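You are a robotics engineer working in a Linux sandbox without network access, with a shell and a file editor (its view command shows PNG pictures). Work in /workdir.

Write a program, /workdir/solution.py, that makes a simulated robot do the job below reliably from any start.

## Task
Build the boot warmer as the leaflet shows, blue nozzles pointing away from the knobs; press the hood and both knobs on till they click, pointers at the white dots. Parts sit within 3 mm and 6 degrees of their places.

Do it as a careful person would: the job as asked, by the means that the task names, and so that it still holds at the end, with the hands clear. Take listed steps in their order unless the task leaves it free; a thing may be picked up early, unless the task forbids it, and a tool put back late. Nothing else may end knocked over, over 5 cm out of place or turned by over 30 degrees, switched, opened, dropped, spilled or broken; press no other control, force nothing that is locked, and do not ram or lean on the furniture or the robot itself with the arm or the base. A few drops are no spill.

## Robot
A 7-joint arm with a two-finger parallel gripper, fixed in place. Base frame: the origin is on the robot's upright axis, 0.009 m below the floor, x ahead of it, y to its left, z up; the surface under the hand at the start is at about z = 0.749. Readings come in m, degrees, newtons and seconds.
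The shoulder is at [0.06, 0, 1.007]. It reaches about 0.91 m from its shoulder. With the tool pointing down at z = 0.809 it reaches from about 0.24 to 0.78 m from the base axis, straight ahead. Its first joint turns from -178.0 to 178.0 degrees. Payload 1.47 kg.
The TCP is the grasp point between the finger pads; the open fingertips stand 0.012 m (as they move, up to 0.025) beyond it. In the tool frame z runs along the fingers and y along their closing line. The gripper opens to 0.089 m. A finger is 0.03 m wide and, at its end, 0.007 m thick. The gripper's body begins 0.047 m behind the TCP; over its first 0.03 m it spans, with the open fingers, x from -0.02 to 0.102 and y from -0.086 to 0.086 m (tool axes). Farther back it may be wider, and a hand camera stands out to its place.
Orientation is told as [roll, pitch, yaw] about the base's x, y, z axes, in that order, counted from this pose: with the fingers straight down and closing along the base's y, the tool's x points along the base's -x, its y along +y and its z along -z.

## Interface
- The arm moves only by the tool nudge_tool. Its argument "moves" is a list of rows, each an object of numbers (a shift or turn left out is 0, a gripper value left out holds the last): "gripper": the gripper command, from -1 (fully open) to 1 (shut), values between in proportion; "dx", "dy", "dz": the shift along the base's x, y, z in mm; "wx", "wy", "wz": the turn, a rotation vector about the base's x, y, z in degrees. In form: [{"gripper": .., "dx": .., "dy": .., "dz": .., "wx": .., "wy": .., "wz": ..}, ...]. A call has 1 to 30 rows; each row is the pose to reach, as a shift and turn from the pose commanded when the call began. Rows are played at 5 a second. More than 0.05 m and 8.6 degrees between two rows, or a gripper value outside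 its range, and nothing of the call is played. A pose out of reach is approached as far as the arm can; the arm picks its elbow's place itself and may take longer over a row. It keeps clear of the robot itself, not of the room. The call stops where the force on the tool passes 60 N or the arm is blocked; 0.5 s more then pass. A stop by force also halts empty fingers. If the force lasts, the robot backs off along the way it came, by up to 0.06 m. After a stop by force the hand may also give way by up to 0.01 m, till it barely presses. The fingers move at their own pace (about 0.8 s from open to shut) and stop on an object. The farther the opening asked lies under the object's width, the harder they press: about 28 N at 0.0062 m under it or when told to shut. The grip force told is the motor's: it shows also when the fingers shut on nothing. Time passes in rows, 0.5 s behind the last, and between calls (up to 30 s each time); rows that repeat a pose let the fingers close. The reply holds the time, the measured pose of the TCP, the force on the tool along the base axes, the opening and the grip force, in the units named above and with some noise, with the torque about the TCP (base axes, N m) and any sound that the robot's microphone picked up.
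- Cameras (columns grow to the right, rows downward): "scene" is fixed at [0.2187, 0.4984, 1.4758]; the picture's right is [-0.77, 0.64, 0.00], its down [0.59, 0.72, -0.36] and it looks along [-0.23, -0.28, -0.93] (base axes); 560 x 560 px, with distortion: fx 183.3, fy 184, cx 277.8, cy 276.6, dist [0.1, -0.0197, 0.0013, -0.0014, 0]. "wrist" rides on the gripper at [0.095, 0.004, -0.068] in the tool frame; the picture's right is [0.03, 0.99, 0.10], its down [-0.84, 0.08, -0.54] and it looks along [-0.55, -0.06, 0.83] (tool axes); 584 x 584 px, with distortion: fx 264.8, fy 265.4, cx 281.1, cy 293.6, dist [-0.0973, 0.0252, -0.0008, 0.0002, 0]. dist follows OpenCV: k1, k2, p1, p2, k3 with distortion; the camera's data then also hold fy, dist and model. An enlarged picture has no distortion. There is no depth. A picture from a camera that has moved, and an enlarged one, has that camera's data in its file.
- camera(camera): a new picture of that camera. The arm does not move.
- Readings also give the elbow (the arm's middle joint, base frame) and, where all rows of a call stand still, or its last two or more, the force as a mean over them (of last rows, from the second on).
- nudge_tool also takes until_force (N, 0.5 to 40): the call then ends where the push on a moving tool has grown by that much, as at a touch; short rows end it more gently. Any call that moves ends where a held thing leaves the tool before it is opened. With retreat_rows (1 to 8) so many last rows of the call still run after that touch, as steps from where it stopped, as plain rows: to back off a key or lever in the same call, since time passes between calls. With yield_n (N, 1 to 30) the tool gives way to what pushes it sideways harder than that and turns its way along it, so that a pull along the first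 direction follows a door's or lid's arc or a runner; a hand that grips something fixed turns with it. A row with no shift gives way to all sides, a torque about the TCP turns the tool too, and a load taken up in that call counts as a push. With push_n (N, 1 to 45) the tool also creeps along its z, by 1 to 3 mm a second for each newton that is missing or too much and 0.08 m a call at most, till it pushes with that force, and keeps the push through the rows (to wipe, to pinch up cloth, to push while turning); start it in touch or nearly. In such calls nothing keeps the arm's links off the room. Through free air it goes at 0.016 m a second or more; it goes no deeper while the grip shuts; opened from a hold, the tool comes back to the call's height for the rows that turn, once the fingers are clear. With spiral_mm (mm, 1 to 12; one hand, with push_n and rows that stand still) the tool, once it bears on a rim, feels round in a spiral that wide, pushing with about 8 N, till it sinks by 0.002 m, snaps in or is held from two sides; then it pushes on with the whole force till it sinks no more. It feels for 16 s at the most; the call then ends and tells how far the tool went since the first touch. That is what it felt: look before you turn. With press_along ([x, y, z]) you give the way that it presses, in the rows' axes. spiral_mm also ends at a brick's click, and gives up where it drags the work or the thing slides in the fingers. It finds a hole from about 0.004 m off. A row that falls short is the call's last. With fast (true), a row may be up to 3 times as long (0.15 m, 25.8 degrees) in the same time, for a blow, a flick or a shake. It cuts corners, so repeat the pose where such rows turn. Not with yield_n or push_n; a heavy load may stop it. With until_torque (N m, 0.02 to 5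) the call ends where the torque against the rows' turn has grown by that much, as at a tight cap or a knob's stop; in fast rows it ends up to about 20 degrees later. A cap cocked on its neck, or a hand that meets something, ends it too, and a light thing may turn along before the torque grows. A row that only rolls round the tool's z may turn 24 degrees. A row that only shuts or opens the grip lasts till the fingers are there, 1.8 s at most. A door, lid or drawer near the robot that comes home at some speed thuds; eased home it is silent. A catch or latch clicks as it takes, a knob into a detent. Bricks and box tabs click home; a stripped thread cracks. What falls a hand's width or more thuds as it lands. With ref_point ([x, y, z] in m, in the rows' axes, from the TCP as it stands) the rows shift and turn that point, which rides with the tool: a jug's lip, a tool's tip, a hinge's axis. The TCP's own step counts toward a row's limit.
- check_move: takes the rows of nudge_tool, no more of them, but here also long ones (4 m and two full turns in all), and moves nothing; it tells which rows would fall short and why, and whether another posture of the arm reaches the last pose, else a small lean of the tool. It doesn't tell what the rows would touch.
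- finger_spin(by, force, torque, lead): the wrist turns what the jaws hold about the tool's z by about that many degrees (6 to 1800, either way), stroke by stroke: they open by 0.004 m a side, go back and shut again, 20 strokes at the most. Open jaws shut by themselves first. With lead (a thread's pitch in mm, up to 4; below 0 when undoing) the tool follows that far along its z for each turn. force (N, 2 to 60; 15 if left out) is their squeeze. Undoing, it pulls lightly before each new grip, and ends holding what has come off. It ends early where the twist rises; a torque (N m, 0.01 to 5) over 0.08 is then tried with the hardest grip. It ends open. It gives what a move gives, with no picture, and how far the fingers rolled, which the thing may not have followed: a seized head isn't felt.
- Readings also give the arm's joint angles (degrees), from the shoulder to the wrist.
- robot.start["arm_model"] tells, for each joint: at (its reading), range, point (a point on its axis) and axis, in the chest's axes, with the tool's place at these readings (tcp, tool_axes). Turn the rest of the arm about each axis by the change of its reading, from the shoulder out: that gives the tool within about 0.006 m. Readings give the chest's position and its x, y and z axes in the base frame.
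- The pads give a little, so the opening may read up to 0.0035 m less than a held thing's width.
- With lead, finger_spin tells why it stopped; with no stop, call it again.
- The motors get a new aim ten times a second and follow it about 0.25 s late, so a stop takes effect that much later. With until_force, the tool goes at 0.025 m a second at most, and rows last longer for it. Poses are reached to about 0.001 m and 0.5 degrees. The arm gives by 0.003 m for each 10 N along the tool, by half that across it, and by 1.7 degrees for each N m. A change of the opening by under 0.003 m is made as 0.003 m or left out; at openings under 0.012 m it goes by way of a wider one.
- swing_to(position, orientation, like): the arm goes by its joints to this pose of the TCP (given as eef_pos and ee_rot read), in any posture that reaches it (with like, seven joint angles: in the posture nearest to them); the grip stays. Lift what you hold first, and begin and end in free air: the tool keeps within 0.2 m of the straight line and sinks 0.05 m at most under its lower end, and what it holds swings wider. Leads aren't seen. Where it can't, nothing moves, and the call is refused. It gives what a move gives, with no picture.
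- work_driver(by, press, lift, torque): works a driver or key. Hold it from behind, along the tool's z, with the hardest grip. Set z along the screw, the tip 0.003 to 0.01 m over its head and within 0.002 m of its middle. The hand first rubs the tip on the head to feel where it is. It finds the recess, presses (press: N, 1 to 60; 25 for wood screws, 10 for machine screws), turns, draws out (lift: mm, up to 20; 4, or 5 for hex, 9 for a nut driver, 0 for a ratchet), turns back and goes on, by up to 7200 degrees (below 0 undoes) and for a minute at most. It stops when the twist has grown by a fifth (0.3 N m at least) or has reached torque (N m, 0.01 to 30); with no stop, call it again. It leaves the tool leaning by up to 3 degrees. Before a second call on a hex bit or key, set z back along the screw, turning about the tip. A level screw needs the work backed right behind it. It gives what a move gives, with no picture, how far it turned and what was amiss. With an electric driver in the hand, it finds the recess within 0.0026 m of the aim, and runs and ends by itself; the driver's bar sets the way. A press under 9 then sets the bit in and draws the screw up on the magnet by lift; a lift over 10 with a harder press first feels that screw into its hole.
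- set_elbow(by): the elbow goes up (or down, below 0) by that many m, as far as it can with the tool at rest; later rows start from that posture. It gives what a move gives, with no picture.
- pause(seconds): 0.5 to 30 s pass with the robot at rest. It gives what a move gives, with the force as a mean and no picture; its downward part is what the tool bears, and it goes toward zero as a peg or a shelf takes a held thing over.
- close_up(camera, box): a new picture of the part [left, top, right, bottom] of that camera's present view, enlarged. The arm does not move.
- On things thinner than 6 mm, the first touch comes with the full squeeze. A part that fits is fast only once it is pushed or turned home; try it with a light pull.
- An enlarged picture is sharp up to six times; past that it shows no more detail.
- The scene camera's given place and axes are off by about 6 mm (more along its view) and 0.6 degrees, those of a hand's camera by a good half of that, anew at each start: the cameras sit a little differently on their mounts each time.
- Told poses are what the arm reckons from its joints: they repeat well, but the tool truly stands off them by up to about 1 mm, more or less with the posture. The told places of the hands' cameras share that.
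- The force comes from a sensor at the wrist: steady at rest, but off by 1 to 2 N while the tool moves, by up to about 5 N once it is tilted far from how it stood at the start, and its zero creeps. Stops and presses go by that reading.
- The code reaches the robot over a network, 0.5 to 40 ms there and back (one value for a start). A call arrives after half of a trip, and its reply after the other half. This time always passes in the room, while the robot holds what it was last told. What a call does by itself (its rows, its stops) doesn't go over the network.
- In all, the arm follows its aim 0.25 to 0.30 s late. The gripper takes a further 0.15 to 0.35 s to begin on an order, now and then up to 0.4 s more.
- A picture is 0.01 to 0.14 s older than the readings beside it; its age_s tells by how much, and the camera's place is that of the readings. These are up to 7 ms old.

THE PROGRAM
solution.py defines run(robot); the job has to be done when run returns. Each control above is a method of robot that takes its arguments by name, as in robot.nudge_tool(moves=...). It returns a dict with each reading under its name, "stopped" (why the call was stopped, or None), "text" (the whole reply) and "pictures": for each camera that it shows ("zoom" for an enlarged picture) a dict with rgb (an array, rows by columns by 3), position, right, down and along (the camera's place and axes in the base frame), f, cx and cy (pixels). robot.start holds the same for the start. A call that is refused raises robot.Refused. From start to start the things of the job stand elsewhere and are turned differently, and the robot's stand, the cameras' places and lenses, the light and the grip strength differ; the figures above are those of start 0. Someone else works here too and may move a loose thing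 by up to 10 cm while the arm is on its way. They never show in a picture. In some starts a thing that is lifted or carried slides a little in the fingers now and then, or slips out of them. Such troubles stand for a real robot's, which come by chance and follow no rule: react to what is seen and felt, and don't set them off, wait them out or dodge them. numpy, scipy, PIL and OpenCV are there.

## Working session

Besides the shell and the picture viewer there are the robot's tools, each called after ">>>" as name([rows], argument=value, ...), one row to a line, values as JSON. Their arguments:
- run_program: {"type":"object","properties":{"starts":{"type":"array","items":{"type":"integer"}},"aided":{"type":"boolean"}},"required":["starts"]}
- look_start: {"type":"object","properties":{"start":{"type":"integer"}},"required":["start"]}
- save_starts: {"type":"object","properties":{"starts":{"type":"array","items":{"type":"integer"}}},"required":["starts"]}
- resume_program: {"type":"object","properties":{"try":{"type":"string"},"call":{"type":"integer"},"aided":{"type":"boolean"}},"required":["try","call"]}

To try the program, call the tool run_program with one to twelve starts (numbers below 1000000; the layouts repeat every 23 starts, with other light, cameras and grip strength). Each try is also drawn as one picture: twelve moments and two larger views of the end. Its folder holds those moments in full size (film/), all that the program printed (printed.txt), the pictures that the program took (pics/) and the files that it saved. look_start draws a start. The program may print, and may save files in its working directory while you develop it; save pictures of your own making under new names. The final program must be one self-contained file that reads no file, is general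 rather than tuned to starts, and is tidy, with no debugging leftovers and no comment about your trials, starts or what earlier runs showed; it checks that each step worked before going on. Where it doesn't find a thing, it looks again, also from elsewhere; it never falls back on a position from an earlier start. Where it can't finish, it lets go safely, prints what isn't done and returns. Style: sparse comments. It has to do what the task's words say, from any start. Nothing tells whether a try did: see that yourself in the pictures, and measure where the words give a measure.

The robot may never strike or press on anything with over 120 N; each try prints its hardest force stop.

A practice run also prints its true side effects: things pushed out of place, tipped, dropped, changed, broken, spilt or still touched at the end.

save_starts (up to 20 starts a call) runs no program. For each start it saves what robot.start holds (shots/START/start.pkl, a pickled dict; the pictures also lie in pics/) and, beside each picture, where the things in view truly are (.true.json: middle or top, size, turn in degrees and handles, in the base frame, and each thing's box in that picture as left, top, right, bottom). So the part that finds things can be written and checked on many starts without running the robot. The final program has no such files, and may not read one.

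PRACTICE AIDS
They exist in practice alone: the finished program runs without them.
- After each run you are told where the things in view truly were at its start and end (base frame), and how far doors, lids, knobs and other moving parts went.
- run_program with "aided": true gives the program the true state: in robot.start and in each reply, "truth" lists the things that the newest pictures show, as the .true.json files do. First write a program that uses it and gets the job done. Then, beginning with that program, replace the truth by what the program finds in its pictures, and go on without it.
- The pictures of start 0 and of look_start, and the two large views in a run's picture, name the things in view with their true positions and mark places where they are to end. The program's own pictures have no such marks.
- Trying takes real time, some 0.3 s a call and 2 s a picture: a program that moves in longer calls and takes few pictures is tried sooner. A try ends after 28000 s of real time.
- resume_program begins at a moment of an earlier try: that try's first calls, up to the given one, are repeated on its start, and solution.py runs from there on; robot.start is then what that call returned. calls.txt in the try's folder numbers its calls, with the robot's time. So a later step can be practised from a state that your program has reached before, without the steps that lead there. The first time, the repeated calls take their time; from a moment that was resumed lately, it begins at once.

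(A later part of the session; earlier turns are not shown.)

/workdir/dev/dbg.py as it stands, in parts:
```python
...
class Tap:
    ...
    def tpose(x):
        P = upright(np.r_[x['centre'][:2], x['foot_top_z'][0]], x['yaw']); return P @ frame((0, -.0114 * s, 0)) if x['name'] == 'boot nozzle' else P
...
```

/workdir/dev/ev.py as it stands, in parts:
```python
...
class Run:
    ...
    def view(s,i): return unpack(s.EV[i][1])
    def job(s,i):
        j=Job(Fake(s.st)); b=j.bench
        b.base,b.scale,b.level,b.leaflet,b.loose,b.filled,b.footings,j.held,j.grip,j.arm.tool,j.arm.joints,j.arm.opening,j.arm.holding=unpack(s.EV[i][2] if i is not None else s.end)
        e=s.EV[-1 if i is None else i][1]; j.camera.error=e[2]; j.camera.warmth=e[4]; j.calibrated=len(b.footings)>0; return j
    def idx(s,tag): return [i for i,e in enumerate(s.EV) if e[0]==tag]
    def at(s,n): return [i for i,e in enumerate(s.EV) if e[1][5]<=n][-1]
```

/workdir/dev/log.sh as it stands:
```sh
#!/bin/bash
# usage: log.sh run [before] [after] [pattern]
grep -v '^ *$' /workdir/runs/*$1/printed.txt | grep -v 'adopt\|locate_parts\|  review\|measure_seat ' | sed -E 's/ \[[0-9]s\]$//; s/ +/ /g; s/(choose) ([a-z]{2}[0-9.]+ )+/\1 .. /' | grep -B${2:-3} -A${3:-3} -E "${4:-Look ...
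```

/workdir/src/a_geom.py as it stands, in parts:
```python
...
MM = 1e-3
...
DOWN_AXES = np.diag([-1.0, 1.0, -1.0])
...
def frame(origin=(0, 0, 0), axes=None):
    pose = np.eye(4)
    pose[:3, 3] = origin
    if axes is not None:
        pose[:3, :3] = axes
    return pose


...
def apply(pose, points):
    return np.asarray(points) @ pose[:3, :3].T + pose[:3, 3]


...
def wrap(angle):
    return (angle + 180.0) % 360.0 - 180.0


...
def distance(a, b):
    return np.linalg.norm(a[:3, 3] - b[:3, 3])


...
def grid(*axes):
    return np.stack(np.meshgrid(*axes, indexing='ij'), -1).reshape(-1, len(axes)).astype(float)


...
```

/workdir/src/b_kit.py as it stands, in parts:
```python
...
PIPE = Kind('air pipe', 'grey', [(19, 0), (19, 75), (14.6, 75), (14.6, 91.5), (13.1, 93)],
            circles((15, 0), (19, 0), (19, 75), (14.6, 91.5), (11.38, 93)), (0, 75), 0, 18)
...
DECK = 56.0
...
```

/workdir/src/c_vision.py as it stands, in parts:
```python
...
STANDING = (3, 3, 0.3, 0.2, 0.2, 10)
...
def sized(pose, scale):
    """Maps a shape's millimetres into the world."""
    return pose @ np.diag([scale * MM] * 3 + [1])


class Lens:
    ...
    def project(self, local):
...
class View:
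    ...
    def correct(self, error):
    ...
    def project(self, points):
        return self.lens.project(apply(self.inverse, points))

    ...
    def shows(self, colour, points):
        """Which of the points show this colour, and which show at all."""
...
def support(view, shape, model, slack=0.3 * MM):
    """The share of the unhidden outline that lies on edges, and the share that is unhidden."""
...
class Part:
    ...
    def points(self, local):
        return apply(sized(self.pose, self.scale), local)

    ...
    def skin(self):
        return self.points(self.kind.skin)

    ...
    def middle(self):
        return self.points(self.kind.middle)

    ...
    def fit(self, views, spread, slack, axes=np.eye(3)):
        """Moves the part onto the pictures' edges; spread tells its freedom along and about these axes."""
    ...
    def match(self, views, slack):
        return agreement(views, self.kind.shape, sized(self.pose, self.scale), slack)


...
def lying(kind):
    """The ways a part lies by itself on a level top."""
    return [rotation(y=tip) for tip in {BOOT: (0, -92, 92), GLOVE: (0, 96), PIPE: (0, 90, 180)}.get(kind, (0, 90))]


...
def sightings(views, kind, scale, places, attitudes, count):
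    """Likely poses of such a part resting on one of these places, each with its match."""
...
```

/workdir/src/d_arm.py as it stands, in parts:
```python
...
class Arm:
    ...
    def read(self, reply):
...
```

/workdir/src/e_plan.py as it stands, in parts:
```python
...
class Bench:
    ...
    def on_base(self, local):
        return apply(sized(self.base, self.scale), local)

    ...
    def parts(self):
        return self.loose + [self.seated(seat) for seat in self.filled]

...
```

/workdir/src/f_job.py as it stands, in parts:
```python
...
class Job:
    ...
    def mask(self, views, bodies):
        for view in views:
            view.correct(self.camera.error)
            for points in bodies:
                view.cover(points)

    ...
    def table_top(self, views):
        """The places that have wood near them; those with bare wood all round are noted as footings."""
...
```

View /workdir/v/a.png

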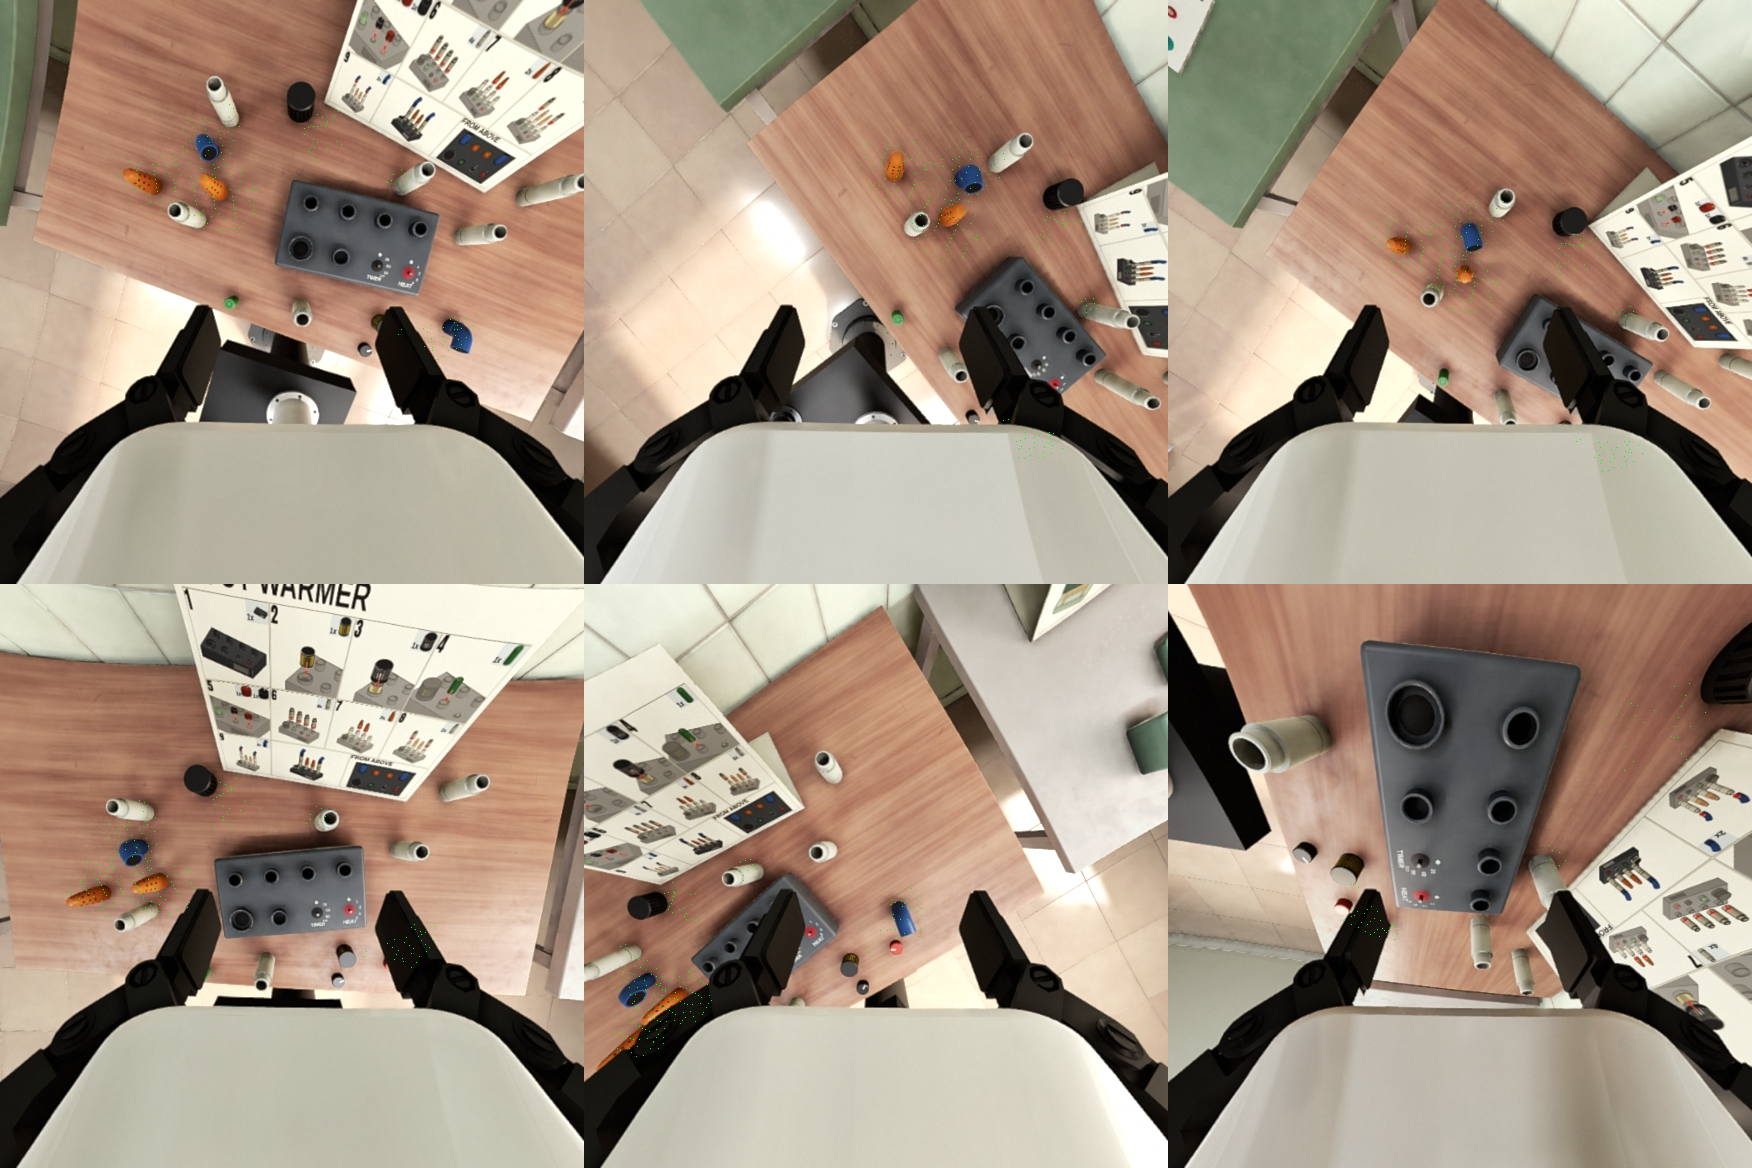

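```bash
cd /workdir && cat > /tmp/t66.py <<'EOF'
exec(open('/workdir/dev/ev.py').read())
R=Run('016_start66')
i0=R.idx('inspect')[0]
j=R.job(i0); B=j.bench
T={}
for e in R.EV[:i0]:
    for x in e[3]: T.setdefault((x['name'],tuple(np.round(x['centre'][:2],2))),x)
kn=[x for k,x in T.items() if 'knob' in k[0]]
V=[R.view(i) for i in range(i0) if R.EV[i][0]=='views_from']
print(j.camera.warmth)
for v in V: v.warmth=j.camera.warmth; v.correct(j.camera.error)
tab=j.table_top(V)
for x in kn: print(np.linalg.norm(tab[:,:2]-x['centre'][:2],axis=1).min())
for x in kn:
    k=KN[x['name']]; p=Part(k,tpose(x,B.scale),B.scale)
    print(k.name,[ (v.shows(k.colour,p.points(k.core))[0].sum(),v.shows(k.colour,p.points(k.core))[1].sum()) for v in V])
    p.fit(V,STANDING,2*MM); print(p.match(V,1.2*MM),[np.round(support(v,k.shape,sized(p.pose,p.scale),1.2*MM),2) for v in V])
    print([(round(m,2),round(distance(q.pose,p.pose),3)) for m,q in sightings(V,k,B.scale,tab,[np.eye(3)],5)])
ims=[]
for v in V[:6]:
    im=v.rgb.copy()
    for u in v.project(tab[::7]): 
        if (u>0).all() and (u<584).all(): im[int(u[1]),int(u[0])]=(0,255,0)
    ims.append(im[...,::-1])
cv2.imwrite('/workdir/v/a.png',np.hstack([ims[0],ims[4]])[:450])
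EOF
python3 /tmp/t66.py 2>&1 | sed 's/np.int64//g; s/np.float64//g; s/array//g'; head -12 runs/016_start66/printed.txt | cut -c1-250
```

```text
0.47361612
0.021088501606325683
0.012000204164929872
timer knob [((9), (9)), ((8), (8)), ((0), (0)), ((9), (9)), ((9), (9)), ((9), (9)), ((0), (0)), ((9), (9)), ((9), (9)), ((8), (9)), ((0), (0)), ((0), (0)), ((0), (0))]
0.855314533416499 [([0.88, 1.  ]), ([0.91, 0.54]), ([0., 0.]), ([0.86, 1.  ]), ([0.94, 1.  ]), ([0.81, 1.  ]), ([0., 0.]), ([0.79, 1.  ]), ([0.83, 1.  ]), ([0.88, 1.  ]), ([0., 0.]), ([0., 0.]), ([0., 0.])]
[((0.32), (0.584)), ((0.39), (0.471)), ((0.32), (0.518)), ((0.32), (0.526)), ((0.34), (0.364))]
heat knob [((0), (0)), ((0), (0)), ((0), (0)), ((0), (0)), ((8), (9)), ((4), (9)), ((0), (0)), ((9), (9)), ((4), (9)), ((0), (0)), ((0), (0)), ((0), (0)), ((0), (0))]
0.7102885698446698 [([0., 0.]), ([0., 0.]), ([0., 0.]), ([0.85, 0.09]), ([0.78, 1.  ]), ([0.65, 0.77]), ([0., 0.]), ([0.7, 0.7]), ([0.72, 1.  ]), ([0., 0.]), ([0., 0.]), ([0., 0.]), ([0., 0.])]
[((0.25), (0.682)), ((0.23), (0.012)), ((0.24), (0.646)), ((0.21), (0.644)), ((0.21), (0.871))]
  adopt_base #26 True base [495.49  10.33 742.39] yaw -83.8 s 1.0007 err [ 0.84  2.3  -0.23  0.11 -0.13  0.54] n5 [0s]
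  adopt_base #51 True base [493.94  10.03 744.96] yaw -83.9 s 0.9966 err [ 0.98  2.39 -0.96 -0.07 -0.14  0.55] n10 [0s]
  adopt_base #51 True base [493.97  10.01 745.2 ] yaw -83.9 s 0.9959 err [ 1.05  2.56 -1.13 -0.05 -0.15  0.51] n10 [0s]
  choose fi0.86 ho0.90 sc0.77 pi0.83 pi0.85 pi0.82 pi0.80 pi0.80 pi0.70 gl0.81 gl0.79 bo0.78 bo0.79 miss ['timer knob', 'heat knob'] next 
  choose  miss ['timer knob', 'timer knob'] next 
  confirm #51 timer knob False False [0s]
  choose ti0.63 ti0.58 miss [] next timer 0.56 timer 0.55 timer 0.55 timer 0.46 timer 0.46 timer 0.33
  confirm #66 timer knob True at [450.59  33.62 807.67] tilt 178 m0.65 [0s]
  choose  miss ['heat knob', 'heat knob'] next 
  confirm #66 heat knob False False [0s]
  choose  miss ['heat knob', 'heat knob'] next heat k0.34
  confirm #66 heat knob False False [0s]
```

View /workdir/v/a.png

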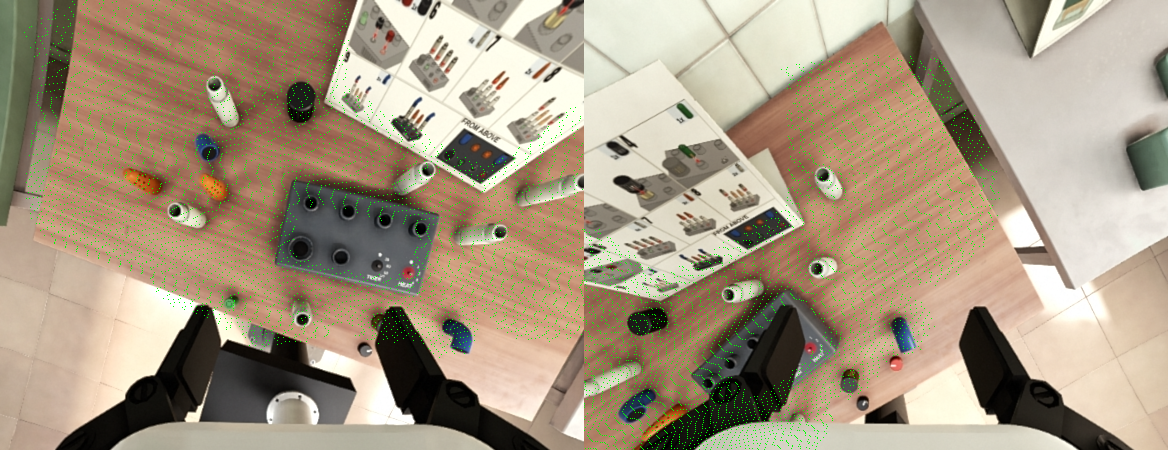

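```bash
cd /workdir && grep -h "confirm.*True" runs/01[3-6]*/printed.txt | sed -E 's/ +/ /g; s/confirm #[0-9]+ //; s/True at//' | cut -c1-80 | awk '{printf "%s | ", $0} NR%2==0 {print ""}'; echo; dev/log.sh 016_start63 9 4 turn_on_seat | head -40
```

```text
 boot nozzle  [571.87 273.3 767.56] tilt 97 m0.79 [0s] |  boot nozzle  [572.13 273.74 768.42] tilt 97 m0.75 [0s] | 
 boot nozzle  [571.79 273.48 767.88] tilt 97 m0.74 [0s] |  boot nozzle  [571.88 273.54 768.36] tilt 97 m0.85 [0s] | 
 boot nozzle  [656.89 134.63 743.77] tilt 113 m0.81 [0s] |  boot nozzle  [769.52 112.45 747.11] tilt 96 m0.86 [0s] | 
 timer knob  [442.35 444.45 806.5 ] tilt 8 m0.57 [0s] |  glove nozzle  [648.39 -1.45 785.14] tilt 0 m0.88 [0s] | 
 air pipe  [483.34 573.26 760.83] tilt 90 m0.81 [0s] |  air pipe  [180.03 597.09 761.36] tilt 90 m0.85 [0s] | 
 air pipe  [292. 577.66 761.48] tilt 90 m0.85 [0s] |  glove nozzle  [ 575.69 -139.38 759.1 ] tilt 98 m0.86 [0s] | 
 glove nozzle  [ 468.7 -437.84 774.31] tilt 0 m0.82 [0s] |  air pipe  [ 488.43 -390.42 753.05] tilt 90 m0.74 [0s] | 
 glove nozzle  [ 468.62 -437.84 774. ] tilt 0 m0.84 [0s] |  air pipe  [ 488.6 -390.43 753.29] tilt 90 m0.78 [0s] | 
 scent cartridge  [314.53 452.02 833.15] tilt 1 m0.88 [0s] |  heat knob  [429.66 359.45 812.34] tilt 1 m0.91 [0s] | 
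 glove nozzle  [559.88 232.57 759.69] tilt 98 m0.82 [0s] |  air pipe  [725.4 -79.09 856.75] tilt 0 m0.65 [0s] | 
 air pipe  [645.2 244.25 769.87] tilt 90 m0.72 [0s] |  air pipe  [711.31 67.35 857.52] tilt 0 m0.71 [0s] | 
 scent cartridge  [471.73 650.56 747.74] tilt 92 m0.73 [0s] |  air pipe  [627.16 312.66 842.51] tilt 0 m0.74 [0s] | 
 air pipe  [649.34 81.17 756.52] tilt 89 m0.76 [0s] |  glove nozzle  [697.69 273.32 753.74] tilt 98 m0.76 [0s] | 
 glove nozzle  [722.18 177.46 752.7 ] tilt 98 m0.83 [0s] |  air pipe  [532.76 532.12 755.04] tilt 90 m0.72 [0s] | 
 boot nozzle  [647.03 197.32 753.77] tilt 97 m0.89 [0s] |  boot nozzle  [617.92 40.95 754.04] tilt 96 m0.74 [0s] | 
 boot nozzle  [791.94 186.45 753.25] tilt 97 m0.84 [0s] |  boot nozzle  [437.35 419.4 989.17] tilt 0 m0.80 [0s] | 
 timer knob  [450.59 33.62 807.67] tilt 178 m0.65 [0s] |  timer knob  [524.58 117.33 807.57] tilt 9 m0.55 [0s] | 
 air pipe  [320.14 66.45 792.08] tilt 0 m0.75 [0s] |  timer knob  [525.18 117.62 806.93] tilt 180 m0.66 [0s] | 
 heat knob  [ 464.41 -106.64 813.28] tilt 1 m0.86 [0s] |  timer knob  [525.02 118.03 808.2 ] tilt 176 m0.71 [0s] | 
 timer knob  [504.55 -16.08 810.6 ] tilt 178 m0.81 [0s] |  timer knob  [506.42 -20.2 811.14] tilt 179 m0.80 [0s] | 
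 timer knob  [539.23 -21.25 805.95] tilt 171 m0.60 [0s] |  timer knob  [532. 47.73 808.06] tilt 8 m0.56 [0s] | 
 air pipe  [ 612.47 -163.17 764.66] tilt 90 m0.75 [0s] |  timer knob  [524.68 117.43 807.49] tilt 4 m0.56 [0s] | 
 air pipe  [ 611.19 -158.74 764.71] tilt 90 m0.72 [0s] | 
 confirm #372 heat knob False False
 choose .. miss ['heat knob'] next 
 confirm #387 heat knob True at [429.66 359.45 812.34] tilt 1 m0.91
 measure_seated #403 heat knob [0.91 3.14 2.93] tilt 0.4 m0.90
 press #411 F 1 sank 0.0 of 5.6
 press_home #412 True click True
 measure_seated #413 heat knob [0.07 2.98 3.3 ] tilt 0.1 m0.93
 inspect #419 [ 0.53 -0.11 0.17 -0. 0.03 0.03] m0.93
 measure_grip #423 [-0.14 0.57 0.45 0.03 -0.14 1.73] m0.93
 turn_on_seat #426 None
 measure_seated #427 heat knob [ 0.66 3.44 -0.08] tilt 0.1 m0.93
 next_part #427 == air pipe r0.74 b23 tilt 20 t536
 inspect #433 [-0.29 -0.24 0.32 -0.09 -0.18 -0.32] m0.88
 measure_grip #443 [ 1.26 0.59 -0.06 -0.02 0.01 0.38] m0.78
```

```bash
cd /workdir && dev/log.sh 016_start66 10 3 turn_on_seat | head -40; grep -c turn_on_seat runs/01[4-6]*/printed.txt
```

```text
 confirm #345 heat knob False False
 choose .. miss ['heat knob'] next 
 confirm #360 heat knob True at [ 464.41 -106.64 813.28] tilt 1 m0.86
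 measure_seated #376 heat knob [1.06 3.61 7.49] tilt 0.2 m0.88
 #387 t606 {} p[ 465.4 -106.6 844.1] F[-2. 1.3 11.7] o0.0 heard: snap
 press #388 F 12 sank 1.1 of 5.2
 press_home #389 True click True
 measure_seated #390 heat knob [0.55 1.19 8.23] tilt 0.5 m0.88
 inspect #396 [ 0.31 -0.58 0.13 -0.04 0.02 -0.9 ] m0.91
 measure_grip #400 [ 0.42 0.34 0.35 -0.01 -0.15 -0.37] m0.91
 turn_on_seat #403 None
 measure_seated #404 heat knob [ 0.6 2.42 -0.2 ] tilt 0.2 m0.91
Looking again: found no timer knob that can be taken.
 choose .. miss ['timer knob'] next 
runs/014_start46/printed.txt:0
runs/014_start49/printed.txt:0
runs/015_start46/printed.txt:0
runs/015_start58/printed.txt:2
runs/015_start59/printed.txt:0
runs/015_start60/printed.txt:1
runs/015_start61/printed.txt:0
runs/015_start62/printed.txt:0
runs/016_start63/printed.txt:1
runs/016_start64/printed.txt:1
runs/016_start65/printed.txt:2
runs/016_start66/printed.txt:1
```

```bash
cd /workdir && for r in 015_start58 015_start60 016_start64 016_start65; do echo $r; dev/log.sh $r 3 1 turn_on_seat | grep measure_seated; done; cat > /tmp/t.py <<'EOF'
exec(open('/workdir/dev/ev.py').read())
for name in ('016_start66','016_start63','015_start58','015_start60','016_start65','016_start64','015_start59','015_start61'):
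    R=Run(name); out=[]
    for i in R.idx('measure_seated'):
        j=R.job(i); B=j.bench
        b=[x for x in R.EV[i][3] if x['name']=='blower base']
        if not b: continue
        b=b[0]; s=b['size'][0]/.3
        for p in B.loose:
            if p.kind.clicks and np.linalg.norm(p.middle[:2]-j.arm.tool[:2,3])<.06 and p.middle[2]>B.level+.05:
                x=[x for x in R.EV[i][3] if x['name']==p.kind.name]
                if x: out.append('#%d %s %.1f/%.0f'%(R.EV[i][1][5],p.kind.name[:2],(x[0]['foot_top_z'][0]-b['foot_top_z'][0]-.056*s)*1e3, wrap(x[0]['yaw']-b['yaw'])*p.kind.keyed))
    print(name,*out)
R=Run('016_start66')
for n,nm,o,r in R.LOG:
    if 384<=n<=404: print(n,nm,o,np.array(r['eef_pos'])*1e3,r['force'],r['opening'],r.get('heard'))
EOF
python3 /tmp/t.py; grep -h "measure_seated.*\(knob\|hood\)" runs/015_start58/printed.txt runs/015_start60/printed.txt runs/016_start65/printed.txt | sed -E 's/ +/ /g' | cut -c16-70 | paste - -
```

```text
015_start58
 measure_seated #242 heat knob [0.14 2.24 2.59] tilt 0.2 m0.92
 measure_seated #256 heat knob [ 0.17 1.26 -0.14] tilt 0.2 m0.90
 measure_seated #694 boot nozzle [ 0.29 -0.03 -2.88] tilt 0.2 m0.90
 measure_seated #707 boot nozzle [ 0.13 1.26 -1.54] tilt 0.5 m0.81
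015_start60
 measure_seated #284 heat knob [0.32 1.06 2.53] tilt 0.3 m0.91
 measure_seated #298 heat knob [ 0.48 1.01 -0.9 ] tilt 0.2 m0.93
016_start64
 measure_seated #279 heat knob [0.31 1.04 3.41] tilt 0.4 m0.88
 measure_seated #293 heat knob [0.1 0.96 0.56] tilt 0.2 m0.88
016_start65
 measure_seated #333 heat knob [0.29 1.47 2.7 ] tilt 0.2 m0.89
 measure_seated #347 heat knob [ 0.33 1.6 -1.23] tilt 0.3 m0.92
 measure_seated #1463 boot nozzle [ 0.52 0.67 14.29] tilt 0.1 m0.88
 measure_seated #1476 boot nozzle [0.03 0.88 0.45] tilt 0.4 m0.93
016_start66 #161 fi 1.2/-0 #173 fi 0.2/-0 #376 he 2.2/7 #390 he 1.2/7 #404 he 1.2/0
016_start63 #159 fi 1.6/0 #185 fi 0.6/0 #305 ti 2.6/-2 #320 ti 1.6/-2 #403 he 2.6/3 #413 he 2.6/3 #427 he 2.6/0
015_start58 #127 fi 0.2/-0 #219 he 2.2/0 #242 he 0.2/2 #256 he 0.2/0 #280 ti 2.2/-1 #304 ti 0.2/-1
015_start60 #111 fi 1.1/-0 #139 fi 0.1/-0 #213 ti 2.1/-1 #237 ti 1.1/-1 #262 he 2.1/1 #284 he 1.1/2 #298 he 1.1/0
016_start65 #127 fi 1.6/-0 #141 fi 0.6/-0 #313 he 2.6/0 #333 he 1.6/2 #347 he 1.6/-1 #388 ti 2.6/-1 #408 ti 1.6/-1
016_start64 #123 fi 1.0/0 #149 fi 0.0/0 #191 ti 2.0/-1 #211 ti 1.0/-1 #260 he 2.0/2 #279 he 1.0/3 #293 he 1.0/2
015_start59 #109 fi 0.9/-0 #125 fi -0.1/-0 #214 ti 1.9/2 #229 ti 0.9/2 #251 he 1.9/0 #268 he 0.9/0
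015_start61 #186 fi 1.9/-0 #206 fi 0.9/-0 #282 he 2.9/1 #297 he 1.9/1 #319 ti 2.9/-1 #334 ti 1.9/-1
384 nudge_tool {} [ 465.8 -106.6  845.2] [-1.0, 0.5, 3.6] 0.0 None
385 nudge_tool {} [ 465.9 -106.6  845.1] [-1.2, 0.6, 7.4] 0.0 None
386 nudge_tool {} [ 466.  -106.6  845. ] [-1.7, 0.2, 9.0] 0.0 None
387 nudge_tool {} [ 465.4 -106.6  844.1] [-2.0, 1.3, 11.7] 0.0 snap
388 nudge_tool {} [ 465.5 -106.6  844.2] [0.4, 0.4, 0.6] 0.0 None
389 nudge_tool {} [ 465.9 -106.6  904.4] [0.3, 0.3, -0.5] 0.0 None
391 nudge_tool {} [ 465.8 -106.6  903.9] [0.4, 0.3, -0.6] 0.04 None
392 nudge_tool {} [ 465.8 -106.6  903.9] [0.3, 0.2, -0.5] 0.04 None
393 swing_to {} [ 464.1 -105.3  892.2] [0.2, 0.4, -0.4] 0.04 None
394 nudge_tool {} [ 464.  -105.3  892.1] [0.2, 0.4, -0.4] 0.04 None
395 nudge_tool {} [ 464.  -105.3  892.1] [0.1, 0.1, -0.5] 0.04 None
397 nudge_tool {} [ 463.2 -105.5  892.2] [0.2, 0.6, -0.5] 0.04 None
398 nudge_tool {'until_force': 8} [ 463.6 -106.4  832.5] [0.3, 0.6, -0.6] 0.04 None
399 nudge_tool {} [ 464.1 -106.   832.7] [1.7, 2.1, 0.0] 0.0295 None
401 nudge_tool {} [ 464.1 -106.   832.7] [0.3, 3.2, 0.5] 0.0295 None
402 nudge_tool {} [ 464.4 -107.1  832.7] [0.2, 0.6, -0.5] 0.0403 None
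403 nudge_tool {} [ 464.4 -106.9  892.1] [0.5, 0.3, -0.4] 0.0403 None
 #127 filter hood [ 0.24 0.71 -0. ] tilt 0.1 m0.92 [0s]	 #219 heat knob [ 0.27 2.17 -0.03] tilt 0.4 m0.93 [0s]
 #242 heat knob [0.14 2.24 2.59] tilt 0.2 m0.92 [0s]	 #256 heat knob [ 0.17 1.26 -0.14] tilt 0.2 m0.90 [0s]
 #280 timer knob [ 0.14 2.55 -0.76] tilt 0.2 m0.93 [0s]	 #304 timer knob [ 0.19 2.01 -0.16] tilt 0.1 m0.90 [0s]
 #111 filter hood [0.08 1.36 0. ] tilt 0.2 m0.93 [0s]	 #139 filter hood [0.3 0.55 0. ] tilt 0.1 m0.90 [0s]
 #213 timer knob [ 0.11 2.62 -0.75] tilt 0.1 m0.93 [0s]	 #237 timer knob [ 0.19 0.68 -0.7 ] tilt 0.1 m0.90 [0s]
 #262 heat knob [0.32 2.87 0.86] tilt 0.3 m0.92 [0s]	 #284 heat knob [0.32 1.06 2.53] tilt 0.3 m0.91 [0s]
 #298 heat knob [ 0.48 1.01 -0.9 ] tilt 0.2 m0.93 [0s]	 #127 filter hood [0.34 1.5 0. ] tilt 0.1 m0.92 [0s]
 #141 filter hood [0.53 0.53 0. ] tilt 0.3 m0.86 [0s]	 #313 heat knob [ 0.08 2.23 -0.73] tilt 0.4 m0.92 [0s]
 #333 heat knob [0.29 1.47 2.7 ] tilt 0.2 m0.89 [0s]	 #347 heat knob [ 0.33 1.6 -1.23] tilt 0.3 m0.92 [0s]
 #388 timer knob [ 0.24 3.15 -1.61] tilt 0.2 m0.90 [0s]	 #408 timer knob [ 0.08 1.39 -0.32] tilt 0.0 m0.91 [0s]
```

```bash
cd /workdir && cat > dev/drops.py <<'EOF'
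exec(open('/workdir/dev/ev.py').read())
for d in sorted(x for a in sys.argv[1:] for x in glob.glob(f'/workdir/runs/{a}*')):
    R=Run(d.split('/')[-1]); prev=None; tg=0
    for n,nm,o,r in R.LOG:
        if prev is not None:
            if r['gripper_force']>10 and prev['gripper_force']<10: tg=r['time_s']; pg=np.array(r['eef_pos']); ng=n
            nat='left the tool' in r['text']
            forced=prev['gripper_force']>10 and prev['opening']>.012 and r['opening']>prev['opening']+.005 and R.EV[min(R.at(n)+1,len(R.EV)-1)][0]=='views_from'
            if nat or forced:
                i=R.at(n)+1; j=R.job(i); k=j.held.kind; B=j.bench
                tool=frame(r['eef_pos'],Rotation.from_euler('xyz',r['ee_rot'],degrees=True).as_matrix()@DOWN_AXES); p=Part(k,tool@np.linalg.inv(j.grip),B.scale)
                known=[q.middle for q in B.parts() if q.kind is k]
                c=[x for e in R.EV[i:i+7] for x in (e[3] or []) if x['name']==k.name and all(np.linalg.norm(x['centre']-m)>.02 for m in known)]
                loc=apply(np.linalg.inv(sized(B.base,B.scale)),p.middle); over=(abs(loc[:2])<(165,100)).all()
                print(d[-11:],'N' if nat else 'F',k.name[:7],'dt%.0f'%(r['time_s']-tg),'h%.0f'%((p.skin[:,2].min()-B.level)*1e3),'moved%.0f'%(np.linalg.norm((r['eef_pos']-pg)[:2])*1e3),'BASE'*int(over),'->',
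                      'd%.0f z%.0f'%(np.linalg.norm((c[-1]['centre']-p.middle)[:2])*1e3,(c[-1]['centre'][2]-B.level)*1e3) if c else 'none')
        prev=r
EOF
python3 dev/drops.py 014 015 016 | cut -c10- | paste - -
```

```text
46 N boot no dt6 h224 moved204  -> none	58 N boot no dt6 h212 moved269  -> d34 z22
58 N boot no dt5 h160 moved1  -> d119 z17	61 N air pip dt7 h190 moved224  -> d208 z20
61 N air pip dt3 h158 moved1  -> d113 z20	61 N glove n dt4 h227 moved18  -> d148 z17
62 N filter  dt2 h59 moved1  -> d135 z20	62 N filter  dt2 h65 moved1  -> d136 z20
62 N air pip dt3 h120 moved0  -> d90 z18	62 N air pip dt2 h61 moved0  -> d1 z45
63 N air fil dt2 h61 moved0  -> d3 z18	63 F scent c dt10 h79 moved235 BASE -> d1 z90
63 F heat kn dt9 h91 moved226 BASE -> d1 z69	63 F glove n dt7 h162 moved207  -> d73 z17
63 F air pip dt3 h120 moved1  -> d265 z-721	64 F air pip dt11 h82 moved380 BASE -> d2 z108
64 F air pip dt6 h195 moved149 BASE -> d68 z20	64 F air pip dt8 h106 moved330 BASE -> d1 z108
65 F scent c dt6 h131 moved121  -> d122 z13	65 F air pip dt10 h81 moved183 BASE -> d1 z107
65 F air pip dt7 h186 moved120  -> d87 z20	65 F glove n dt7 h191 moved157 BASE -> d54 z17
65 F air pip dt7 h263 moved280 BASE -> d155 z20	65 F boot no dt5 h184 moved95  -> d126 z20
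65 F boot no dt7 h93 moved19  -> d214 z20	65 F boot no dt12 h236 moved233 BASE -> d12 z253
66 F heat kn dt12 h71 moved189 BASE -> d2 z67	66 F timer k dt6 h95 moved192 BASE -> d53 z65
66 F timer k dt2 h104 moved0 BASE -> d4 z65	66 F timer k dt11 h121 moved227  -> d64 z15
66 F air pip dt4 h120 moved45  -> d65 z19	66 N air pip dt2 h56 moved0  -> d5 z19
```

```bash
cd /workdir && cat > /tmp/t.py <<'EOF'
exec(open('/workdir/dev/ev.py').read())
import cProfile,pstats
R=Run('016_start63')
idx=R.idx('views_from'); 
wide=[i for i in idx if R.EV[i][1][1].get('dist') is not None][-7:]
print([R.EV[i][1][5] for i in wide])
j=R.job(wide[-1]); B=j.bench; V=[R.view(i) for i in wide]
table=j.table_top(V); j.mask(V,[p.skin for p in B.parts()])
deck = B.on_base(grid(np.arange(-150, 151, 4), np.arange(-84, 85, 4), [DECK]))
print(len(table),len(deck))
pr=cProfile.Profile(); pr.enable()
c=sightings(V,PIPE,B.scale,np.r_[table,deck],lying(PIPE),8)
pr.disable(); pstats.Stats(pr).sort_stats('cumtime').print_stats(12)
EOF
python3 /tmp/t.py | cut -c1-130 | grep -v '^$'
```

```text
[928, 933, 938, 943, 948, 953, 958]
49771 3268
         7213980 function calls in 53.739 seconds
   Ordered by: cumulative time
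   List reduced from 149 to 12 due to restriction <12>
   ncalls  tottime  percall  cumtime  percall filename:lineno(function)
        1    0.184    0.184   53.739   53.739 /workdir/src/c_vision.py:400(sightings)
      224    2.529    0.011   49.775    0.222 /workdir/src/c_vision.py:137(scan)
    31763    0.543    0.000   35.729    0.001 /workdir/src/c_vision.py:110(trace)
    31763    2.321    0.000   30.159    0.001 /workdir/src/b_kit.py:52(outline)
    31763   13.831    0.000   25.991    0.001 /workdir/src/b_kit.py:44(hides)
   417165   13.248    0.000   13.248    0.000 {method 'reduce' of 'numpy.ufunc' objects}
    96428    0.100    0.000   12.340    0.000 /workdir/src/c_vision.py:56(project)
    96428    7.397    0.000   10.350    0.000 /workdir/src/c_vision.py:25(project)
    32365    2.672    0.000    4.031    0.000 /workdir/src/c_vision.py:63(at)
       35    0.004    0.000    2.960    0.085 /workdir/src/c_vision.py:402(coloured)
      280    0.001    0.000    2.952    0.011 /workdir/src/c_vision.py:403(<genexpr>)
```

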